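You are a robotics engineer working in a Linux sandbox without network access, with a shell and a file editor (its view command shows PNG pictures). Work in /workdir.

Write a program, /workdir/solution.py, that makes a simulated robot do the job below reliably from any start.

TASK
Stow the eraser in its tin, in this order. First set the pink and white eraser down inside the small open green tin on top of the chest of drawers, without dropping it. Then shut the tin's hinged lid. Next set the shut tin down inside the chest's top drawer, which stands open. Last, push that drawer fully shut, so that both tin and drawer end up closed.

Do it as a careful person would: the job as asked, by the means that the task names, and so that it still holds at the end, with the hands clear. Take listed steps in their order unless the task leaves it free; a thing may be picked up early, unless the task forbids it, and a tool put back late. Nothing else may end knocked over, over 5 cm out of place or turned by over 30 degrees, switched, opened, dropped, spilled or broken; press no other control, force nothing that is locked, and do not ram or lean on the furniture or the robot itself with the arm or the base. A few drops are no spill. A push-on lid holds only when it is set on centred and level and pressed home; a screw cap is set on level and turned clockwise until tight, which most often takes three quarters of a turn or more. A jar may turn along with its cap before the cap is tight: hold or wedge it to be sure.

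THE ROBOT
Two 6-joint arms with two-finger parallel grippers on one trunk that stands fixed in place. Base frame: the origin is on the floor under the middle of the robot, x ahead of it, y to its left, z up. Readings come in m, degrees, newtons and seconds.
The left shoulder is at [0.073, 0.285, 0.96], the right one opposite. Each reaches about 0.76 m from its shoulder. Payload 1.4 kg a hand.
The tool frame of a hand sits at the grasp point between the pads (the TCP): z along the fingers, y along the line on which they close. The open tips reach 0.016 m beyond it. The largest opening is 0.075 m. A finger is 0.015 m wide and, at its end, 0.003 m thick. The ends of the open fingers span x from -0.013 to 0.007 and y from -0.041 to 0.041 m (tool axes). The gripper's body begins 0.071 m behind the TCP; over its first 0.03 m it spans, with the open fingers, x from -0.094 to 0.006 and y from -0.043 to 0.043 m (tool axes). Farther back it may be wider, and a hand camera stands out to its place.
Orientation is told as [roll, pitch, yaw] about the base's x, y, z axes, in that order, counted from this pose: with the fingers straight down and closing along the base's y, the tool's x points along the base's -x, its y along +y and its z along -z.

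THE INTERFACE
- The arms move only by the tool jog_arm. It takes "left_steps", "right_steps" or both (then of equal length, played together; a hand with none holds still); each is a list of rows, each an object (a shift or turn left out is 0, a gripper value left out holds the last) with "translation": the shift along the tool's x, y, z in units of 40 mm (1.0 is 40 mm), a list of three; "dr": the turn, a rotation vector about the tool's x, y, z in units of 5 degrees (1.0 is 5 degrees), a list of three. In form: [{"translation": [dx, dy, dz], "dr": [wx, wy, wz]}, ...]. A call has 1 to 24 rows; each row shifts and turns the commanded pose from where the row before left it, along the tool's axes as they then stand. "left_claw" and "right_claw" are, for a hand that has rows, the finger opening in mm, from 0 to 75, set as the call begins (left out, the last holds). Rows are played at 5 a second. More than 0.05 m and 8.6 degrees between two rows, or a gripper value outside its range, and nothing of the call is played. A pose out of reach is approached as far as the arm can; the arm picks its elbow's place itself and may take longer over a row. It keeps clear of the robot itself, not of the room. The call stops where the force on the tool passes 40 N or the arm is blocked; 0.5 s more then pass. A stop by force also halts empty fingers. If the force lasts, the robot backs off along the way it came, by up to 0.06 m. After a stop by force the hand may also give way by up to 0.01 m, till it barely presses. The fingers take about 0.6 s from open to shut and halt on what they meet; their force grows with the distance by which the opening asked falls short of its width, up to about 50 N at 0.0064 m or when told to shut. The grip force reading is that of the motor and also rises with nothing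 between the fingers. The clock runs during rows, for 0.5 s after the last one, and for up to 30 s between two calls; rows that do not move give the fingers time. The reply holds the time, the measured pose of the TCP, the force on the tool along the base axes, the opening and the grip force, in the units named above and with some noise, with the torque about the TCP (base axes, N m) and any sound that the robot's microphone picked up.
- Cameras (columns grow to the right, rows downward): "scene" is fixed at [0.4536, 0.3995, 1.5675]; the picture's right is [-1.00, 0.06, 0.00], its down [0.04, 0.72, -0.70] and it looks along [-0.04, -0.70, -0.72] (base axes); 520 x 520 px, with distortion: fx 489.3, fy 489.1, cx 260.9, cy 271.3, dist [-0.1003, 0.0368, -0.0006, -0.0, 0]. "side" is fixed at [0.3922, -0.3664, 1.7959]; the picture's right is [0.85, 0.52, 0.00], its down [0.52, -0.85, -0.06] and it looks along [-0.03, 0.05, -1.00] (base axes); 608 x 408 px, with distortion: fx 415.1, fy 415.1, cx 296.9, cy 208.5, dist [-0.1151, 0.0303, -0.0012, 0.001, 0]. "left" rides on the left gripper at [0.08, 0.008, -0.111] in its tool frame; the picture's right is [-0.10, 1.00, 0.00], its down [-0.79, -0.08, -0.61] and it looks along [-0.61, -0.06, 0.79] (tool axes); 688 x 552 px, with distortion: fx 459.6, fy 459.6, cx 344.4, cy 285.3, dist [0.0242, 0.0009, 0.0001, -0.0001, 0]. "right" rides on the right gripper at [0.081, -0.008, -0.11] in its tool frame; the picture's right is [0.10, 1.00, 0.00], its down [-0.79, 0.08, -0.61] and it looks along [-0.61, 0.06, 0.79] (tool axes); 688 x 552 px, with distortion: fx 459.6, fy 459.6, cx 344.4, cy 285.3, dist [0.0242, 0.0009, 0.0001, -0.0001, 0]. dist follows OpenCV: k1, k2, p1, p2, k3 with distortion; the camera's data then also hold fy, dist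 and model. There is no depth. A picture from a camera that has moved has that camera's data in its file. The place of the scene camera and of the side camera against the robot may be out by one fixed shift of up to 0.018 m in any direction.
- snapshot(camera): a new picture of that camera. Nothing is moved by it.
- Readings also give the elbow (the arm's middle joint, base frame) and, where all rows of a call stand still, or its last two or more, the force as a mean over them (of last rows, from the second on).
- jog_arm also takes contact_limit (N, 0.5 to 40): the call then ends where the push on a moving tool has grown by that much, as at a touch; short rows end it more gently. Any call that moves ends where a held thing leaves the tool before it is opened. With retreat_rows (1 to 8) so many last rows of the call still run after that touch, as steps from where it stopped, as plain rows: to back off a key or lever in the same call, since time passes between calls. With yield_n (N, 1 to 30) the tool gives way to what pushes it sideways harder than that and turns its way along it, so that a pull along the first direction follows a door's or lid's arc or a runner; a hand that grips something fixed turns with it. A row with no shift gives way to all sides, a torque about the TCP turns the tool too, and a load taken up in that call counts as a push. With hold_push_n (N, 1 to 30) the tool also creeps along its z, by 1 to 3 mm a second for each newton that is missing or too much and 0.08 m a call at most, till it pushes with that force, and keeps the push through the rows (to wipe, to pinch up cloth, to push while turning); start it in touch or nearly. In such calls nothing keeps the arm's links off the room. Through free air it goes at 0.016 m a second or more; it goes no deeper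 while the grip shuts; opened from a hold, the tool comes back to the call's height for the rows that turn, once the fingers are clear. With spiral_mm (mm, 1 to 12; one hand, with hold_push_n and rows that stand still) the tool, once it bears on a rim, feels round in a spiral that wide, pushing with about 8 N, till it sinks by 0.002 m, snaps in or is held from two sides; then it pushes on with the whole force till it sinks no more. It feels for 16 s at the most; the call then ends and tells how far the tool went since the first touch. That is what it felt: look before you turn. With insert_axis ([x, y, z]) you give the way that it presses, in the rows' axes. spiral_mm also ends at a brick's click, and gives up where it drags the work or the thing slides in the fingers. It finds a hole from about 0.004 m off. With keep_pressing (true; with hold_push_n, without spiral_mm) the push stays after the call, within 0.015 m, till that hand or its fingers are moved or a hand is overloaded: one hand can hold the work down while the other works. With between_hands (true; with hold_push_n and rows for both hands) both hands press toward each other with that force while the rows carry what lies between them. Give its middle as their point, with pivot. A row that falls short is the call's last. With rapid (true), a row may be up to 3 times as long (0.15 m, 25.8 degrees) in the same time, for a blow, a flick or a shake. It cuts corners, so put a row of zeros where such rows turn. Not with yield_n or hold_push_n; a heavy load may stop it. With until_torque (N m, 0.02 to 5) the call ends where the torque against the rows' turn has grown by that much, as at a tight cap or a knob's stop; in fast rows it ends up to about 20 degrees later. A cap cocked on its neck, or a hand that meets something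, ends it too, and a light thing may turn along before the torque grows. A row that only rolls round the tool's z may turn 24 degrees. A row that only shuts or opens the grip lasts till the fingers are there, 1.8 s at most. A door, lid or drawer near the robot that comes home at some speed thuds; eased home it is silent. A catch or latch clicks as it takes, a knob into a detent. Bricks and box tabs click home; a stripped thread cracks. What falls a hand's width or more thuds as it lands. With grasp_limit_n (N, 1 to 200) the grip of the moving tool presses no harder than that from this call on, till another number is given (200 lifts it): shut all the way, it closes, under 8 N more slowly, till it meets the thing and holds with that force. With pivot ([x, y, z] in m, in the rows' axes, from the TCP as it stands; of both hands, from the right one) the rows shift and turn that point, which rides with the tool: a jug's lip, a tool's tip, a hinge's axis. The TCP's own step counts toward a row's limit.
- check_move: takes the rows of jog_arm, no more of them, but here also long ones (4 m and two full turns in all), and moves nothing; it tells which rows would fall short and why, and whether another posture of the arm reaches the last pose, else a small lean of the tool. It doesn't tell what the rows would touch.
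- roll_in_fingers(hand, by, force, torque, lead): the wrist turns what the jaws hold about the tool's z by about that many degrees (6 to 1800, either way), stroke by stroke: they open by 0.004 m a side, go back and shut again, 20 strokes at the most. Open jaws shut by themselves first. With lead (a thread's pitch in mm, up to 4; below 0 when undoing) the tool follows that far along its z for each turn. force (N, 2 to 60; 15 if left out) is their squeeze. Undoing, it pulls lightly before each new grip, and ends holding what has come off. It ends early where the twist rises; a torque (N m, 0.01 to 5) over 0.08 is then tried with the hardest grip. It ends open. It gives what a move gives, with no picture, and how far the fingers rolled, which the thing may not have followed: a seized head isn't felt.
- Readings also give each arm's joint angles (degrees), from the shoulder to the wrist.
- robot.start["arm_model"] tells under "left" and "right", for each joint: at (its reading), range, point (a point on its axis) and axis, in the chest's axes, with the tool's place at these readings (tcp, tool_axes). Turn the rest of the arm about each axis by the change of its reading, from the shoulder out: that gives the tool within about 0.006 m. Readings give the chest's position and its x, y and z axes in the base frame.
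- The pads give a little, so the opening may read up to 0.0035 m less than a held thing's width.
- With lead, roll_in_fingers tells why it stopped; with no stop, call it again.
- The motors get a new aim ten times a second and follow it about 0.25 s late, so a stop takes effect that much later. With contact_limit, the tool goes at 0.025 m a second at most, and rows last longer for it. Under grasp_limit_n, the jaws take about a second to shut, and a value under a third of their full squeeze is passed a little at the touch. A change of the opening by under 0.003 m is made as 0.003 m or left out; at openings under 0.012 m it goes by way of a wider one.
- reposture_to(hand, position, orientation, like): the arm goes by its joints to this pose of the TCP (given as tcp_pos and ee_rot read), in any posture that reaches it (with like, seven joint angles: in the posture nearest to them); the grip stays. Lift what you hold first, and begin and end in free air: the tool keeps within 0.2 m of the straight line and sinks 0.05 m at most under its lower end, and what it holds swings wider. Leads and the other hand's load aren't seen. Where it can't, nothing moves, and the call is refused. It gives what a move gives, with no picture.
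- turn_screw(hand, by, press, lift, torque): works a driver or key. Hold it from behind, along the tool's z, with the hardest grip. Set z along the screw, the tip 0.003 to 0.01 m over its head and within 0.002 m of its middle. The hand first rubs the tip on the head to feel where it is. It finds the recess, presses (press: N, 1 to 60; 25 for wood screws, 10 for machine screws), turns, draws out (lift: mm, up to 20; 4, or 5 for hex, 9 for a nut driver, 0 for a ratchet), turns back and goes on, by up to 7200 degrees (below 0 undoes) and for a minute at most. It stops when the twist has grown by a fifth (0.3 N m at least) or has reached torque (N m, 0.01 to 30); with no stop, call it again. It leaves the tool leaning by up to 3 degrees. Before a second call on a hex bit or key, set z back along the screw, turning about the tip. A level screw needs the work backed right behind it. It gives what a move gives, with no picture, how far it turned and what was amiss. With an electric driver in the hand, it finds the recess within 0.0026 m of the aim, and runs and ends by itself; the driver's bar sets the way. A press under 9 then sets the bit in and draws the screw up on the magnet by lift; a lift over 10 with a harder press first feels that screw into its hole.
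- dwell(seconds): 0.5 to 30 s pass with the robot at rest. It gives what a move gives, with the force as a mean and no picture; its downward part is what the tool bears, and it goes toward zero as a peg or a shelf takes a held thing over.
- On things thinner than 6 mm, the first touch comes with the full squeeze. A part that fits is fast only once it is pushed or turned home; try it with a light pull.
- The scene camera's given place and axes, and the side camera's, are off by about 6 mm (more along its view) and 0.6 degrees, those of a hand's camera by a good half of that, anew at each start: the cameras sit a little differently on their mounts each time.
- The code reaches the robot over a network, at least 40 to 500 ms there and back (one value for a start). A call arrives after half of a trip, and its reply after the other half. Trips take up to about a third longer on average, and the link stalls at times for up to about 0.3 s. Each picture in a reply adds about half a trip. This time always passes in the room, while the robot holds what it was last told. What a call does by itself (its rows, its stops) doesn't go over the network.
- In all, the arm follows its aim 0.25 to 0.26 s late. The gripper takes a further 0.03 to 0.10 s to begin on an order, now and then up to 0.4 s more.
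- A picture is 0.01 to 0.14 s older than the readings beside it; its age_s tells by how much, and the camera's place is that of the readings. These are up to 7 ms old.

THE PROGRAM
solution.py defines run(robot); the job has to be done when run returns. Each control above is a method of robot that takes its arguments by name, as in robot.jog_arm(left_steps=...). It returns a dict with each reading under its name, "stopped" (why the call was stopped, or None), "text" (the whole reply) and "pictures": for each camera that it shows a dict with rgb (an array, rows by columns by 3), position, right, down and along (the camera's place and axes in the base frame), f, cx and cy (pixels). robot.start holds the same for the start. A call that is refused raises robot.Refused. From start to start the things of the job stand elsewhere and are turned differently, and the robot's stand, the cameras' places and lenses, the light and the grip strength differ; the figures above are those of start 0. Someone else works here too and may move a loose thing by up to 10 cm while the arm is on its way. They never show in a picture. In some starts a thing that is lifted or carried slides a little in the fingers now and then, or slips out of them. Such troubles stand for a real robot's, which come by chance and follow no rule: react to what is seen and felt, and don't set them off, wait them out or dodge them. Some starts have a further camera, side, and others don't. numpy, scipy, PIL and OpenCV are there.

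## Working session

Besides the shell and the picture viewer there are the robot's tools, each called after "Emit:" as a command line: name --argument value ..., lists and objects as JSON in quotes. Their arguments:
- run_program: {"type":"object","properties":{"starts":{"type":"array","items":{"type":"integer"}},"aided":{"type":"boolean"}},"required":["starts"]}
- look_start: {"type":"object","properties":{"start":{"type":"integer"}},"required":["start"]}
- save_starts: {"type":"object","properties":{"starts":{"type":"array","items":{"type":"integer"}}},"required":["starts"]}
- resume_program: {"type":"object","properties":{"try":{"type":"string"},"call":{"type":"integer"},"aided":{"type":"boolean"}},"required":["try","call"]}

Start 0 reads:
clock: 0.0
left_tcp_pos: [0.2723, -0.0124, 0.9867]
left_ee_rot: [-0.6, -0.1, -0.2]
left_ft_force: [0.5, -0.3, 0.1]
left_torque: [0.06, -0.03, -0.01]
left_gripper_width: 0.0751
left_grip_force: 0.1
left_joint angles: [50.5, 30.2, 0.0, 64.8, 84.5, 89.7, 50.3]
left_elbow: [0.157, 0.1822, 1.1881]
right_tcp_pos: [0.2647, -0.2913, 0.9836]
right_ee_rot: [0.5, 0.0, 0.1]
right_ft_force: [0.0, -0.8, -0.1]
right_torque: [0.03, 0.0, -0.02]
right_gripper_width: 0.0751
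right_grip_force: 0.1
right_joint angles: [1.7, -5.1, 0.0, 108.6, 76.4, 89.5, 1.6]
right_elbow: [0.057, -0.3001, 1.223]
chest position: [-0.0001, -0.0, 0.9598]
chest axes: [[1.0, 0.0, 0.0], [0.0, 1.0, 0.0], [0.0, 0.0, 1.0]]
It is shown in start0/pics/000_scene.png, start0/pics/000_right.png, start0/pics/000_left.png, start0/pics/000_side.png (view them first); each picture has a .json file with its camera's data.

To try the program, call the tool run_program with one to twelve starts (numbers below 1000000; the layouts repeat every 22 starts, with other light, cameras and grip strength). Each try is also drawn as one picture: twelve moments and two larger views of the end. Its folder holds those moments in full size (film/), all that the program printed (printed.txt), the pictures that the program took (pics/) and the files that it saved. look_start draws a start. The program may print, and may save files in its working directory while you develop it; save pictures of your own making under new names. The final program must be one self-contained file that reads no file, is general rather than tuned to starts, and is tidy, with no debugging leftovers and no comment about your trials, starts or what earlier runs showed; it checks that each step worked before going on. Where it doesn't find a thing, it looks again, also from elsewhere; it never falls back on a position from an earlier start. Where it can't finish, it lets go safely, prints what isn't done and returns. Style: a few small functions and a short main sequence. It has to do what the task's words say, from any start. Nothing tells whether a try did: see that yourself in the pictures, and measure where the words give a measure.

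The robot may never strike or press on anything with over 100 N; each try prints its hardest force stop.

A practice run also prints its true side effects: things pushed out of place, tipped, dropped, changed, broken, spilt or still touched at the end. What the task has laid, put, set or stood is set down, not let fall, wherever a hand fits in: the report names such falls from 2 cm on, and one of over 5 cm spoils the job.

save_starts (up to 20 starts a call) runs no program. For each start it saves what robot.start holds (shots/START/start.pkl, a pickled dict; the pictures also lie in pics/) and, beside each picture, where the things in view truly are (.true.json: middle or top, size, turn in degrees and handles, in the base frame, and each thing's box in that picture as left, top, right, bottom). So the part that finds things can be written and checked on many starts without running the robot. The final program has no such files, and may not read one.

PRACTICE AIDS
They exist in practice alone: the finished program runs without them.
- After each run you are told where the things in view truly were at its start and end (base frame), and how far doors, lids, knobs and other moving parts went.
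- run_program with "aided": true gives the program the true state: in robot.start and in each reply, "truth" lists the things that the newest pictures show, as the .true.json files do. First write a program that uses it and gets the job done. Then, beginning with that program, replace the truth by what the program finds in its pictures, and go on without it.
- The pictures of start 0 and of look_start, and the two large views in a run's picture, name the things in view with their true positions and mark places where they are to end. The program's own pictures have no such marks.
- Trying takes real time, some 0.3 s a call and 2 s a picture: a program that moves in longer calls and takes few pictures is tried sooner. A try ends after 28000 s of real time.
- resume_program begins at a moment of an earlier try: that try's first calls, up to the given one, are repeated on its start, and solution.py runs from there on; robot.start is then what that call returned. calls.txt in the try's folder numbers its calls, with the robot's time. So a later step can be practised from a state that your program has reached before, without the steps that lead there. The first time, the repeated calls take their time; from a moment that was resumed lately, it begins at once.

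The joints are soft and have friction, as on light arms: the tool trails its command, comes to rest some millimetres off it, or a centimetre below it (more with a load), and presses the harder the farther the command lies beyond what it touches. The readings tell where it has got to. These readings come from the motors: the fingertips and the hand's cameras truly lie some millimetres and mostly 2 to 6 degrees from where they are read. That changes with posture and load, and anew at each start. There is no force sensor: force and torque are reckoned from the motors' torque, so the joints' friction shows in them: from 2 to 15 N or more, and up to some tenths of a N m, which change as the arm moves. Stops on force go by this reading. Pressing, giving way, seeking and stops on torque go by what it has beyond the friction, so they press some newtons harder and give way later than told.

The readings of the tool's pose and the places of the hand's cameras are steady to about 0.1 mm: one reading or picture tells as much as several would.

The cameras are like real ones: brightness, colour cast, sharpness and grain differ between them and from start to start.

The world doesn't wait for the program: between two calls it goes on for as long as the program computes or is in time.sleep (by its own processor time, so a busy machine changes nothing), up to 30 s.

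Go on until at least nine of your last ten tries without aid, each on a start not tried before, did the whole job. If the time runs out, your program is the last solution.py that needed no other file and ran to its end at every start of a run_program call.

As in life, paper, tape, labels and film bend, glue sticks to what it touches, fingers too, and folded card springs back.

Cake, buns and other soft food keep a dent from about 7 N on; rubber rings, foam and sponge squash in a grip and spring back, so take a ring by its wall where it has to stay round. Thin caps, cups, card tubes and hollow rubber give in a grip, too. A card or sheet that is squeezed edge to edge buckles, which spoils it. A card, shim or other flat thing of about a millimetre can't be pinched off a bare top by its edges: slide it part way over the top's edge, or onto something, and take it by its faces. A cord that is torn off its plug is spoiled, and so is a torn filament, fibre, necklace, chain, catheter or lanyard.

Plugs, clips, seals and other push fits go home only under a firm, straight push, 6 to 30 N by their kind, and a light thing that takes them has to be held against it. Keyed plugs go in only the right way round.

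```bash
cd /workdir; ls -laR . | head -50; cat start0/pics/*.json; nproc; free -g; python3 -c "import cv2, numpy, scipy, sys; print(cv2.__version__, numpy.__version__, scipy.__version__, sys.version)"; pip list 2>/dev/null
```

```text
.:
total 16
drwxr-xr-x  4 agent agent 4096 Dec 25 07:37 .
drwxr-xr-x 22 root  root  4096 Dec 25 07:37 ..
drwxr-xr-x  2 agent agent 4096 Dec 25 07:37 pics
drwxr-xr-x  3 agent agent 4096 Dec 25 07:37 start0

./pics:
total 8
drwxr-xr-x 2 agent agent 4096 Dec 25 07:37 .
drwxr-xr-x 4 agent agent 4096 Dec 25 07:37 ..

./start0:
total 12
drwxr-xr-x 3 agent agent 4096 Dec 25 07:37 .
drwxr-xr-x 4 agent agent 4096 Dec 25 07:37 ..
drwxr-xr-x 2 agent agent 4096 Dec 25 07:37 pics

./start0/pics:
total 1512
drwxr-xr-x 2 agent agent   4096 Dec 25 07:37 .
drwxr-xr-x 3 agent agent   4096 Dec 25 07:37 ..
-rw-r--r-- 1 agent agent    279 Jan  1  1970 000_left.json
-rw-r--r-- 1 agent agent 385156 Jan  1  1970 000_left.png
-rw-r--r-- 1 agent agent    277 Jan  1  1970 000_right.json
-rw-r--r-- 1 agent agent 450949 Jan  1  1970 000_right.png
-rw-r--r-- 1 agent agent    273 Jan  1  1970 000_scene.json
-rw-r--r-- 1 agent agent 309771 Jan  1  1970 000_scene.png
-rw-r--r-- 1 agent agent    276 Jan  1  1970 000_side.json
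-rw-r--r-- 1 agent agent 365073 Jan  1  1970 000_side.png
{"position": [0.1926, -0.0034, 1.0968], "right": [0.1007, 0.9949, -0.0109], "down": [0.7864, -0.0729, 0.6135], "along": [0.6095, -0.0704, -0.7897], "f": 459.6, "cx": 344.4, "cy": 285.3, "fy": 459.6, "dist": [0.0242, 0.0009, 0.0001, -0.0001, 0], "model": "radial", "age_s": 0.035}{"position": [0.1836, -0.3004, 1.0948], "right": [-0.1005, 0.9949, 0.0077], "down": [0.7867, 0.0748, 0.6127], "along": [0.6091, 0.0677, -0.7902], "f": 459.6, "cx": 344.4, "cy": 285.3, "fy": 459.6, "dist": [0.0242, 0.0009, 0.0001, -0.0001, 0], "model": "radial", "age_s": 0.025}{"position": [0.4536, 0.3995, 1.5675], "right": [-0.998, 0.0627, 0.0], "down": [0.045, 0.7161, -0.6966], "along": [-0.0437, -0.6952, -0.7175], "f": 489.3, "cx": 260.9, "cy": 271.3, "fy": 489.1, "dist": [-0.1003, 0.0368, -0.0006, -0.0, 0], "model": "radial", "age_s": 0.044}{"position": [0.3922, -0.3664, 1.7959], "right": [0.8525, 0.5227, 0.0], "down": [0.5218, -0.8509, -0.0606], "along": [-0.0317, 0.0517, -0.9982], "f": 415.1, "cx": 296.9, "cy": 208.5, "fy": 415.1, "dist": [-0.1151, 0.0303, -0.0012, 0.001, 0], "model": "radial", "age_s": 0.022}2
               total        used        free      shared  buff/cache   available
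Mem:               3           0           3           0           0           3
Swap:              0           0           0
4.12.0 2.3.5 1.16.1 3.13.15 (main, Aug  5 2026, 12:25:43) [GCC 15.3.0]
```

View /workdir/start0/pics/000_scene.png

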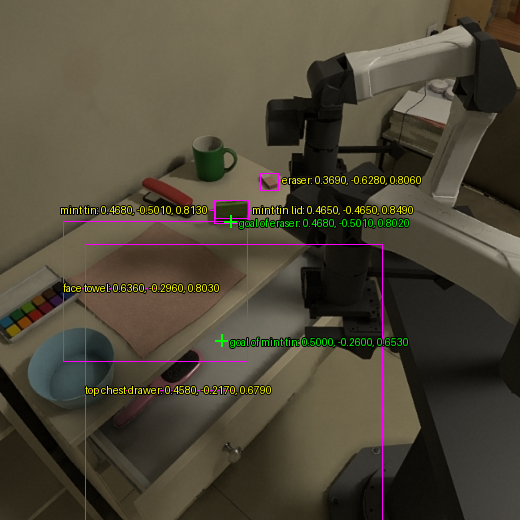

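View /workdir/start0/pics/000_right.png

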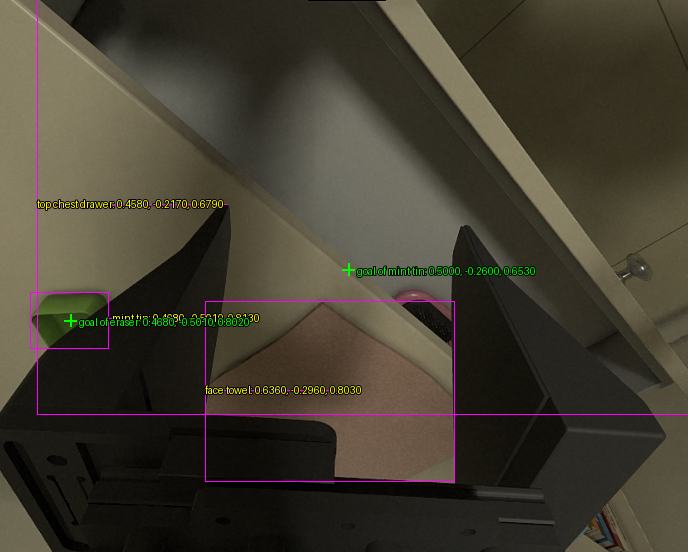

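View /workdir/start0/pics/000_left.png

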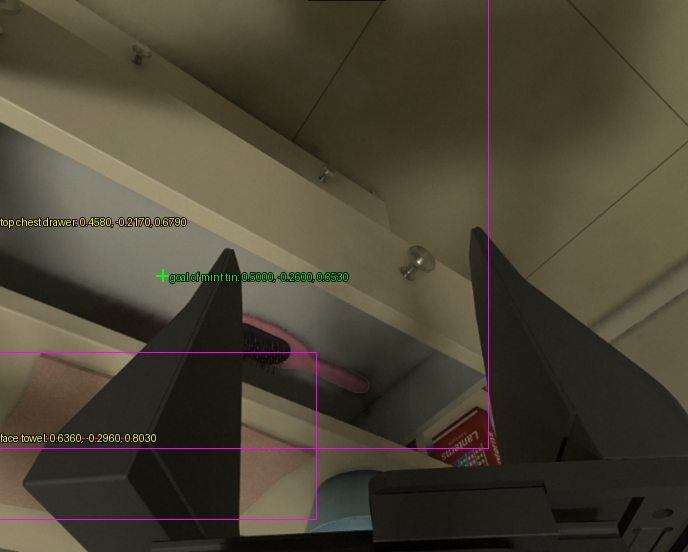

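View /workdir/start0/pics/000_side.png

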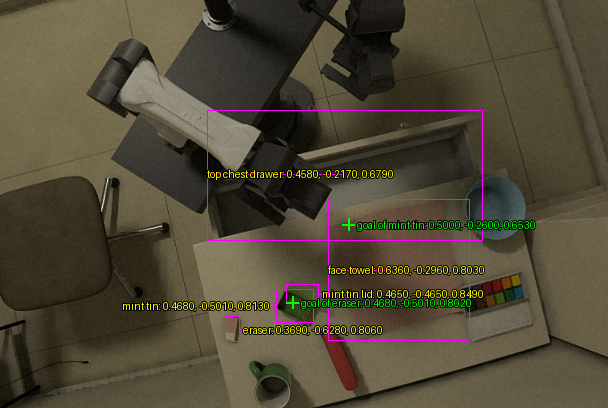

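Emit:
save_starts --starts '[0,1,2,3,4,5,6,7,8,9,10,11,12,13,14,15,16,17,18,19]'

```text
shots/0: start.pkl, pics/000_scene.true.json, pics/000_right.true.json, pics/000_left.true.json, pics/000_side.true.json
shots/1: start.pkl, pics/000_scene.true.json, pics/000_right.true.json, pics/000_left.true.json, pics/000_side.true.json
shots/2: start.pkl, pics/000_scene.true.json, pics/000_right.true.json, pics/000_left.true.json, pics/000_side.true.json
shots/3: start.pkl, pics/000_scene.true.json, pics/000_right.true.json, pics/000_left.true.json, pics/000_side.true.json
shots/4: start.pkl, pics/000_scene.true.json, pics/000_right.true.json, pics/000_left.true.json, pics/000_side.true.json
shots/5: start.pkl, pics/000_scene.true.json, pics/000_right.true.json, pics/000_left.true.json, pics/000_side.true.json
shots/6: start.pkl, pics/000_scene.true.json, pics/000_right.true.json, pics/000_left.true.json, pics/000_side.true.json
shots/7: start.pkl, pics/000_scene.true.json, pics/000_right.true.json, pics/000_left.true.json, pics/000_side.true.json
shots/8: start.pkl, pics/000_scene.true.json, pics/000_right.true.json, pics/000_left.true.json, pics/000_side.true.json
shots/9: start.pkl, pics/000_scene.true.json, pics/000_right.true.json, pics/000_left.true.json, pics/000_side.true.json
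shots/10: start.pkl, pics/000_scene.true.json, pics/000_right.true.json, pics/000_left.true.json, pics/000_side.true.json
shots/11: start.pkl, pics/000_scene.true.json, pics/000_right.true.json, pics/000_left.true.json, pics/000_side.true.json
shots/12: start.pkl, pics/000_scene.true.json, pics/000_right.true.json, pics/000_left.true.json, pics/000_side.true.json
shots/13: start.pkl, pics/000_scene.true.json, pics/000_right.true.json, pics/000_left.true.json, pics/000_side.true.json
shots/14: start.pkl, pics/000_scene.true.json, pics/000_right.true.json, pics/000_left.true.json, pics/000_side.true.json
shots/15: start.pkl, pics/000_scene.true.json, pics/000_right.true.json, pics/000_left.true.json, pics/000_side.true.json
shots/16: start.pkl, pics/000_scene.true.json, pics/000_right.true.json, pics/000_left.true.json, pics/000_side.true.json
shots/17: start.pkl, pics/000_scene.true.json, pics/000_right.true.json, pics/000_left.true.json, pics/000_side.true.json
shots/18: start.pkl, pics/000_scene.true.json, pics/000_right.true.json, pics/000_left.true.json, pics/000_side.true.json
shots/19: start.pkl, pics/000_scene.true.json, pics/000_right.true.json, pics/000_left.true.json, pics/000_side.true.json
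```

Emit:
save_starts --starts '[20,21,22,23,24,25,26,27,28,29,30,31,32,33,34,35,36,37,38,39]'

```text
shots/20: start.pkl, pics/000_scene.true.json, pics/000_right.true.json, pics/000_left.true.json, pics/000_side.true.json
shots/21: start.pkl, pics/000_scene.true.json, pics/000_right.true.json, pics/000_left.true.json, pics/000_side.true.json
shots/22: start.pkl, pics/000_scene.true.json, pics/000_right.true.json, pics/000_left.true.json, pics/000_side.true.json
shots/23: start.pkl, pics/000_scene.true.json, pics/000_right.true.json, pics/000_left.true.json, pics/000_side.true.json
shots/24: start.pkl, pics/000_scene.true.json, pics/000_right.true.json, pics/000_left.true.json, pics/000_side.true.json
shots/25: start.pkl, pics/000_scene.true.json, pics/000_right.true.json, pics/000_left.true.json, pics/000_side.true.json
shots/26: start.pkl, pics/000_scene.true.json, pics/000_right.true.json, pics/000_left.true.json, pics/000_side.true.json
shots/27: start.pkl, pics/000_scene.true.json, pics/000_right.true.json, pics/000_left.true.json, pics/000_side.true.json
shots/28: start.pkl, pics/000_scene.true.json, pics/000_right.true.json, pics/000_left.true.json, pics/000_side.true.json
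shots/29: start.pkl, pics/000_scene.true.json, pics/000_right.true.json, pics/000_left.true.json, pics/000_side.true.json
shots/30: start.pkl, pics/000_scene.true.json, pics/000_right.true.json, pics/000_left.true.json, pics/000_side.true.json
shots/31: start.pkl, pics/000_scene.true.json, pics/000_right.true.json, pics/000_left.true.json, pics/000_side.true.json
shots/32: start.pkl, pics/000_scene.true.json, pics/000_right.true.json, pics/000_left.true.json, pics/000_side.true.json
shots/33: start.pkl, pics/000_scene.true.json, pics/000_right.true.json, pics/000_left.true.json, pics/000_side.true.json
shots/34: start.pkl, pics/000_scene.true.json, pics/000_right.true.json, pics/000_left.true.json, pics/000_side.true.json
shots/35: start.pkl, pics/000_scene.true.json, pics/000_right.true.json, pics/000_left.true.json, pics/000_side.true.json
shots/36: start.pkl, pics/000_scene.true.json, pics/000_right.true.json, pics/000_left.true.json, pics/000_side.true.json
shots/37: start.pkl, pics/000_scene.true.json, pics/000_right.true.json, pics/000_left.true.json, pics/000_side.true.json
shots/38: start.pkl, pics/000_scene.true.json, pics/000_right.true.json, pics/000_left.true.json, pics/000_side.true.json
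shots/39: start.pkl, pics/000_scene.true.json, pics/000_right.true.json, pics/000_left.true.json, pics/000_side.true.json
```

```bash
cd /workdir; ls -la shots/0 shots/0/pics; cat shots/0/pics/000_scene.true.json; echo; python3 -c "
import pickle
d=pickle.load(open('shots/0/start.pkl','rb'))
for k,v in d.items():
    if k=='pictures':
        for c,p in v.items():
            print(c,{a:(b if a!='rgb' else b.shape) for a,b in p.items()})
    else: print(k,':',v)
"
```

```text
shots/0:
total 3764
drwxr-xr-x  3 agent agent    4096 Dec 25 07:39 .
drwxr-xr-x 42 agent agent    4096 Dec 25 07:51 ..
drwxr-xr-x  2 agent agent    4096 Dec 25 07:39 pics
-rw-r--r--  1 agent agent 3839491 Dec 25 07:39 start.pkl

shots/0/pics:
total 1572
drwxr-xr-x 2 agent agent   4096 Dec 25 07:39 .
drwxr-xr-x 3 agent agent   4096 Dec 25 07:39 ..
-rw-r--r-- 1 agent agent    279 Jan  1  1970 000_left.json
-rw-r--r-- 1 agent agent 404521 Jan  1  1970 000_left.png
-rw-r--r-- 1 agent agent   1282 Jan  1  1970 000_left.true.json
-rw-r--r-- 1 agent agent    277 Jan  1  1970 000_right.json
-rw-r--r-- 1 agent agent 470472 Jan  1  1970 000_right.png
-rw-r--r-- 1 agent agent   1309 Jan  1  1970 000_right.true.json
-rw-r--r-- 1 agent agent    273 Jan  1  1970 000_scene.json
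-rw-r--r-- 1 agent agent 313798 Jan  1  1970 000_scene.png
-rw-r--r-- 1 agent agent   1368 Jan  1  1970 000_scene.true.json
-rw-r--r-- 1 agent agent    276 Jan  1  1970 000_side.json
-rw-r--r-- 1 agent agent 375822 Jan  1  1970 000_side.png
-rw-r--r-- 1 agent agent   1370 Jan  1  1970 000_side.true.json
{"time_s": 0.0, "things": [{"name": "eraser", "centre": [0.369, -0.628, 0.806], "size": [0.055, 0.024, 0.012], "yaw": 113.0, "tilt": 0, "foot_top_z": [0.8, 0.812], "box": [260, 173, 278, 190]}, {"name": "mint tin", "top": [0.468, -0.501, 0.802], "size": [0.064, 0.039], "yaw": 14.0}, {"name": "mint tin lid", "centre": [0.465, -0.465, 0.849], "handles": [[0.465, -0.458, 0.873]], "moves": "turns", "axis": [-1.0, -0.07, 0.0], "pivot": [0.466, -0.476, 0.826], "now": 105.0, "shut_open": [0.0, 105.0], "box": [215, 200, 248, 218]}, {"name": "mint tin", "centre": [0.468, -0.501, 0.813], "size": [0.075, 0.05, 0.026], "yaw": 4.0, "tilt": 0, "foot_top_z": [0.8, 0.826], "box": [214, 200, 248, 223]}, {"name": "top chest drawer inside", "top": [0.5, -0.26, 0.653], "size": [0.687, 0.354], "yaw": -135.0}, {"name": "top chest drawer", "centre": [0.458, -0.217, 0.679], "handles": [[0.479, 0.046, 0.698], [0.194, -0.238, 0.698]], "moves": "slides", "axis": [-0.71, 0.71, 0.0], "now": 0.17, "shut_open": [0.0, 0.343], "box": [85, 244, 382, 536]}, {"name": "face towel", "centre": [0.636, -0.296, 0.803], "corners": [[0.44, -0.3, 0.803], [0.646, -0.491, 0.803], [0.841, -0.292, 0.803], [0.64, -0.1, 0.806]], "top_z": 0.81, "own_corners": [[0.841, -0.292, 0.803], [0.64, -0.1, 0.806], [0.44, -0.3, 0.803], [0.646, -0.491, 0.803]], "lies_open": 1.0, "box": [63, 221, 247, 361]}]}
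stopped : None
text : clock: 0.0
left_tcp_pos: [0.2723, -0.0124, 0.9867]
left_ee_rot: [-0.6, -0.1, -0.2]
left_ft_force: [0.5, -0.3, 0.1]
left_torque: [0.06, -0.03, -0.01]
left_gripper_width: 0.0751
left_grip_force: 0.1
left_joint angles: [50.5, 30.2, 0.0, 64.8, 84.5, 89.7, 50.3]
left_elbow: [0.157, 0.1822, 1.1881]
right_tcp_pos: [0.2647, -0.2913, 0.9836]
right_ee_rot: [0.5, 0.0, 0.1]
right_ft_force: [0.0, -0.8, -0.1]
right_torque: [0.03, 0.0, -0.02]
right_gripper_width: 0.0751
right_grip_force: 0.1
right_joint angles: [1.7, -5.1, 0.0, 108.6, 76.4, 89.5, 1.6]
right_elbow: [0.057, -0.3001, 1.223]
chest position: [-0.0001, -0.0, 0.9598]
chest axes: [[1.0, 0.0, 0.0], [0.0, 1.0, 0.0], [0.0, 0.0, 1.0]]
clock : 0.0
left_tcp_pos : [0.2723, -0.0124, 0.9867]
left_ee_rot : [-0.6, -0.1, -0.2]
left_ft_force : [0.5, -0.3, 0.1]
left_torque : [0.06, -0.03, -0.01]
left_gripper_width : 0.0751
left_grip_force : 0.1
left_joint angles : [50.5, 30.2, 0.0, 64.8, 84.5, 89.7, 50.3]
left_elbow : [0.157, 0.1822, 1.1881]
right_tcp_pos : [0.2647, -0.2913, 0.9836]
right_ee_rot : [0.5, 0.0, 0.1]
right_ft_force : [0.0, -0.8, -0.1]
right_torque : [0.03, 0.0, -0.02]
right_gripper_width : 0.0751
right_grip_force : 0.1
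right_joint angles : [1.7, -5.1, 0.0, 108.6, 76.4, 89.5, 1.6]
right_elbow : [0.057, -0.3001, 1.223]
chest position : [-0.0001, -0.0, 0.9598]
chest axes : [[1.0, 0.0, 0.0], [0.0, 1.0, 0.0], [0.0, 0.0, 1.0]]
scene {'position': array([0.4536, 0.3995, 1.5675]), 'right': array([-0.998 ,  0.0627,  0.    ]), 'down': array([ 0.045 ,  0.7161, -0.6966]), 'along': array([-0.0437, -0.6952, -0.7175]), 'f': 489.3, 'cx': 260.9, 'cy': 271.3, 'fy': 489.1, 'dist': array([-0.1003,  0.0368, -0.0006, -0.    ,  0.    ]), 'model': 'radial', 'age_s': 0.044, 'rgb': (520, 520, 3)}
right {'position': array([ 0.1836, -0.3004,  1.0948]), 'right': array([-0.1005,  0.9949,  0.0077]), 'down': array([0.7867, 0.0748, 0.6127]), 'along': array([ 0.6091,  0.0677, -0.7902]), 'f': 459.6, 'cx': 344.4, 'cy': 285.3, 'fy': 459.6, 'dist': array([ 0.0242,  0.0009,  0.0001, -0.0001,  0.    ]), 'model': 'radial', 'age_s': 0.025, 'rgb': (552, 688, 3)}
left {'position': array([ 0.1926, -0.0034,  1.0968]), 'right': array([ 0.1007,  0.9949, -0.0109]), 'down': array([ 0.7864, -0.0729,  0.6135]), 'along': array([ 0.6095, -0.0704, -0.7897]), 'f': 459.6, 'cx': 344.4, 'cy': 285.3, 'fy': 459.6, 'dist': array([ 0.0242,  0.0009,  0.0001, -0.0001,  0.    ]), 'model': 'radial', 'age_s': 0.035, 'rgb': (552, 688, 3)}
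side {'position': array([ 0.3922, -0.3664,  1.7959]), 'right': array([0.8525, 0.5227, 0.    ]), 'down': array([ 0.5218, -0.8509, -0.0606]), 'along': array([-0.0317,  0.0517, -0.9982]), 'f': 415.1, 'cx': 296.9, 'cy': 208.5, 'fy': 415.1, 'dist': array([-0.1151,  0.0303, -0.0012,  0.001 ,  0.    ]), 'model': 'radial', 'age_s': 0.022, 'rgb': (408, 608, 3)}
arm_model : {'left': {'at': [50.52, 30.16, 0.0, 64.8, 84.52, 89.65, 50.28], 'range': [[-148.0, 173.0], [-88.0, 118.0], [0.0, 0.0], [2.0, 175.0], [-88.0, 88.0], [2.0, 178.0], [-118.0, 118.0]], 'point': [[0.06, 0.3, -0.0409], [0.0727, 0.2845, 0.0], [0.0727, 0.2845, 0.0], [0.157, 0.1822, 0.2283], [0.3155, -0.0102, 0.2668], [0.3411, -0.0412, 0.1932], [0.316, -0.0111, 0.1575]], 'axis': [[0.0, 0.0, -1.0], [0.7718, 0.6359, 0.0], [0.0, 0.0, 0.0], [0.7718, 0.6359, 0.0], [0.7718, 0.6359, 0.0], [0.6358, -0.7718, 0.009], [-0.001, 0.0108, 0.9999]], 'slides': [False, False, False, False, False, False, False], 'tcp': [0.2722, -0.0123, 0.0265], 'tool_axes': [[-1.0, 0.0042, -0.001], [0.0042, 0.9999, -0.0108], [0.001, -0.0108, -0.9999]]}, 'right': {'at': [1.68, -5.08, 0.0, 108.62, 76.45, 89.53, 1.55], 'range': [[-148.0, 173.0], [-88.0, 118.0], [0.0, 0.0], [2.0, 175.0], [-88.0, 88.0], [2.0, 178.0], [-118.0, 118.0]], 'point': [[0.06, -0.3, -0.0409], [0.08, -0.2994, 0.0], [0.08, -0.2994, 0.0], [0.0566, -0.3001, 0.263], [0.3088, -0.2927, 0.2639], [0.3482, -0.2915, 0.1899], [0.3088, -0.2924, 0.1546]], 'axis': [[0.0, 0.0, 1.0], [-0.0293, 0.9996, 0.0], [0.0, 0.0, 0.0], [-0.0293, 0.9996, 0.0], [-0.0293, 0.9996, 0.0], [-0.9996, -0.0293, -0.0001], [-0.0001, 0.0081, -1.0]], 'slides': [False, False, False, False, False, False, False], 'tcp': [0.2647, -0.2914, 0.0236], 'tool_axes': [[-1.0, -0.0023, 0.0001], [-0.0023, 1.0, 0.0081], [-0.0001, 0.0081, -1.0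]]}}
```

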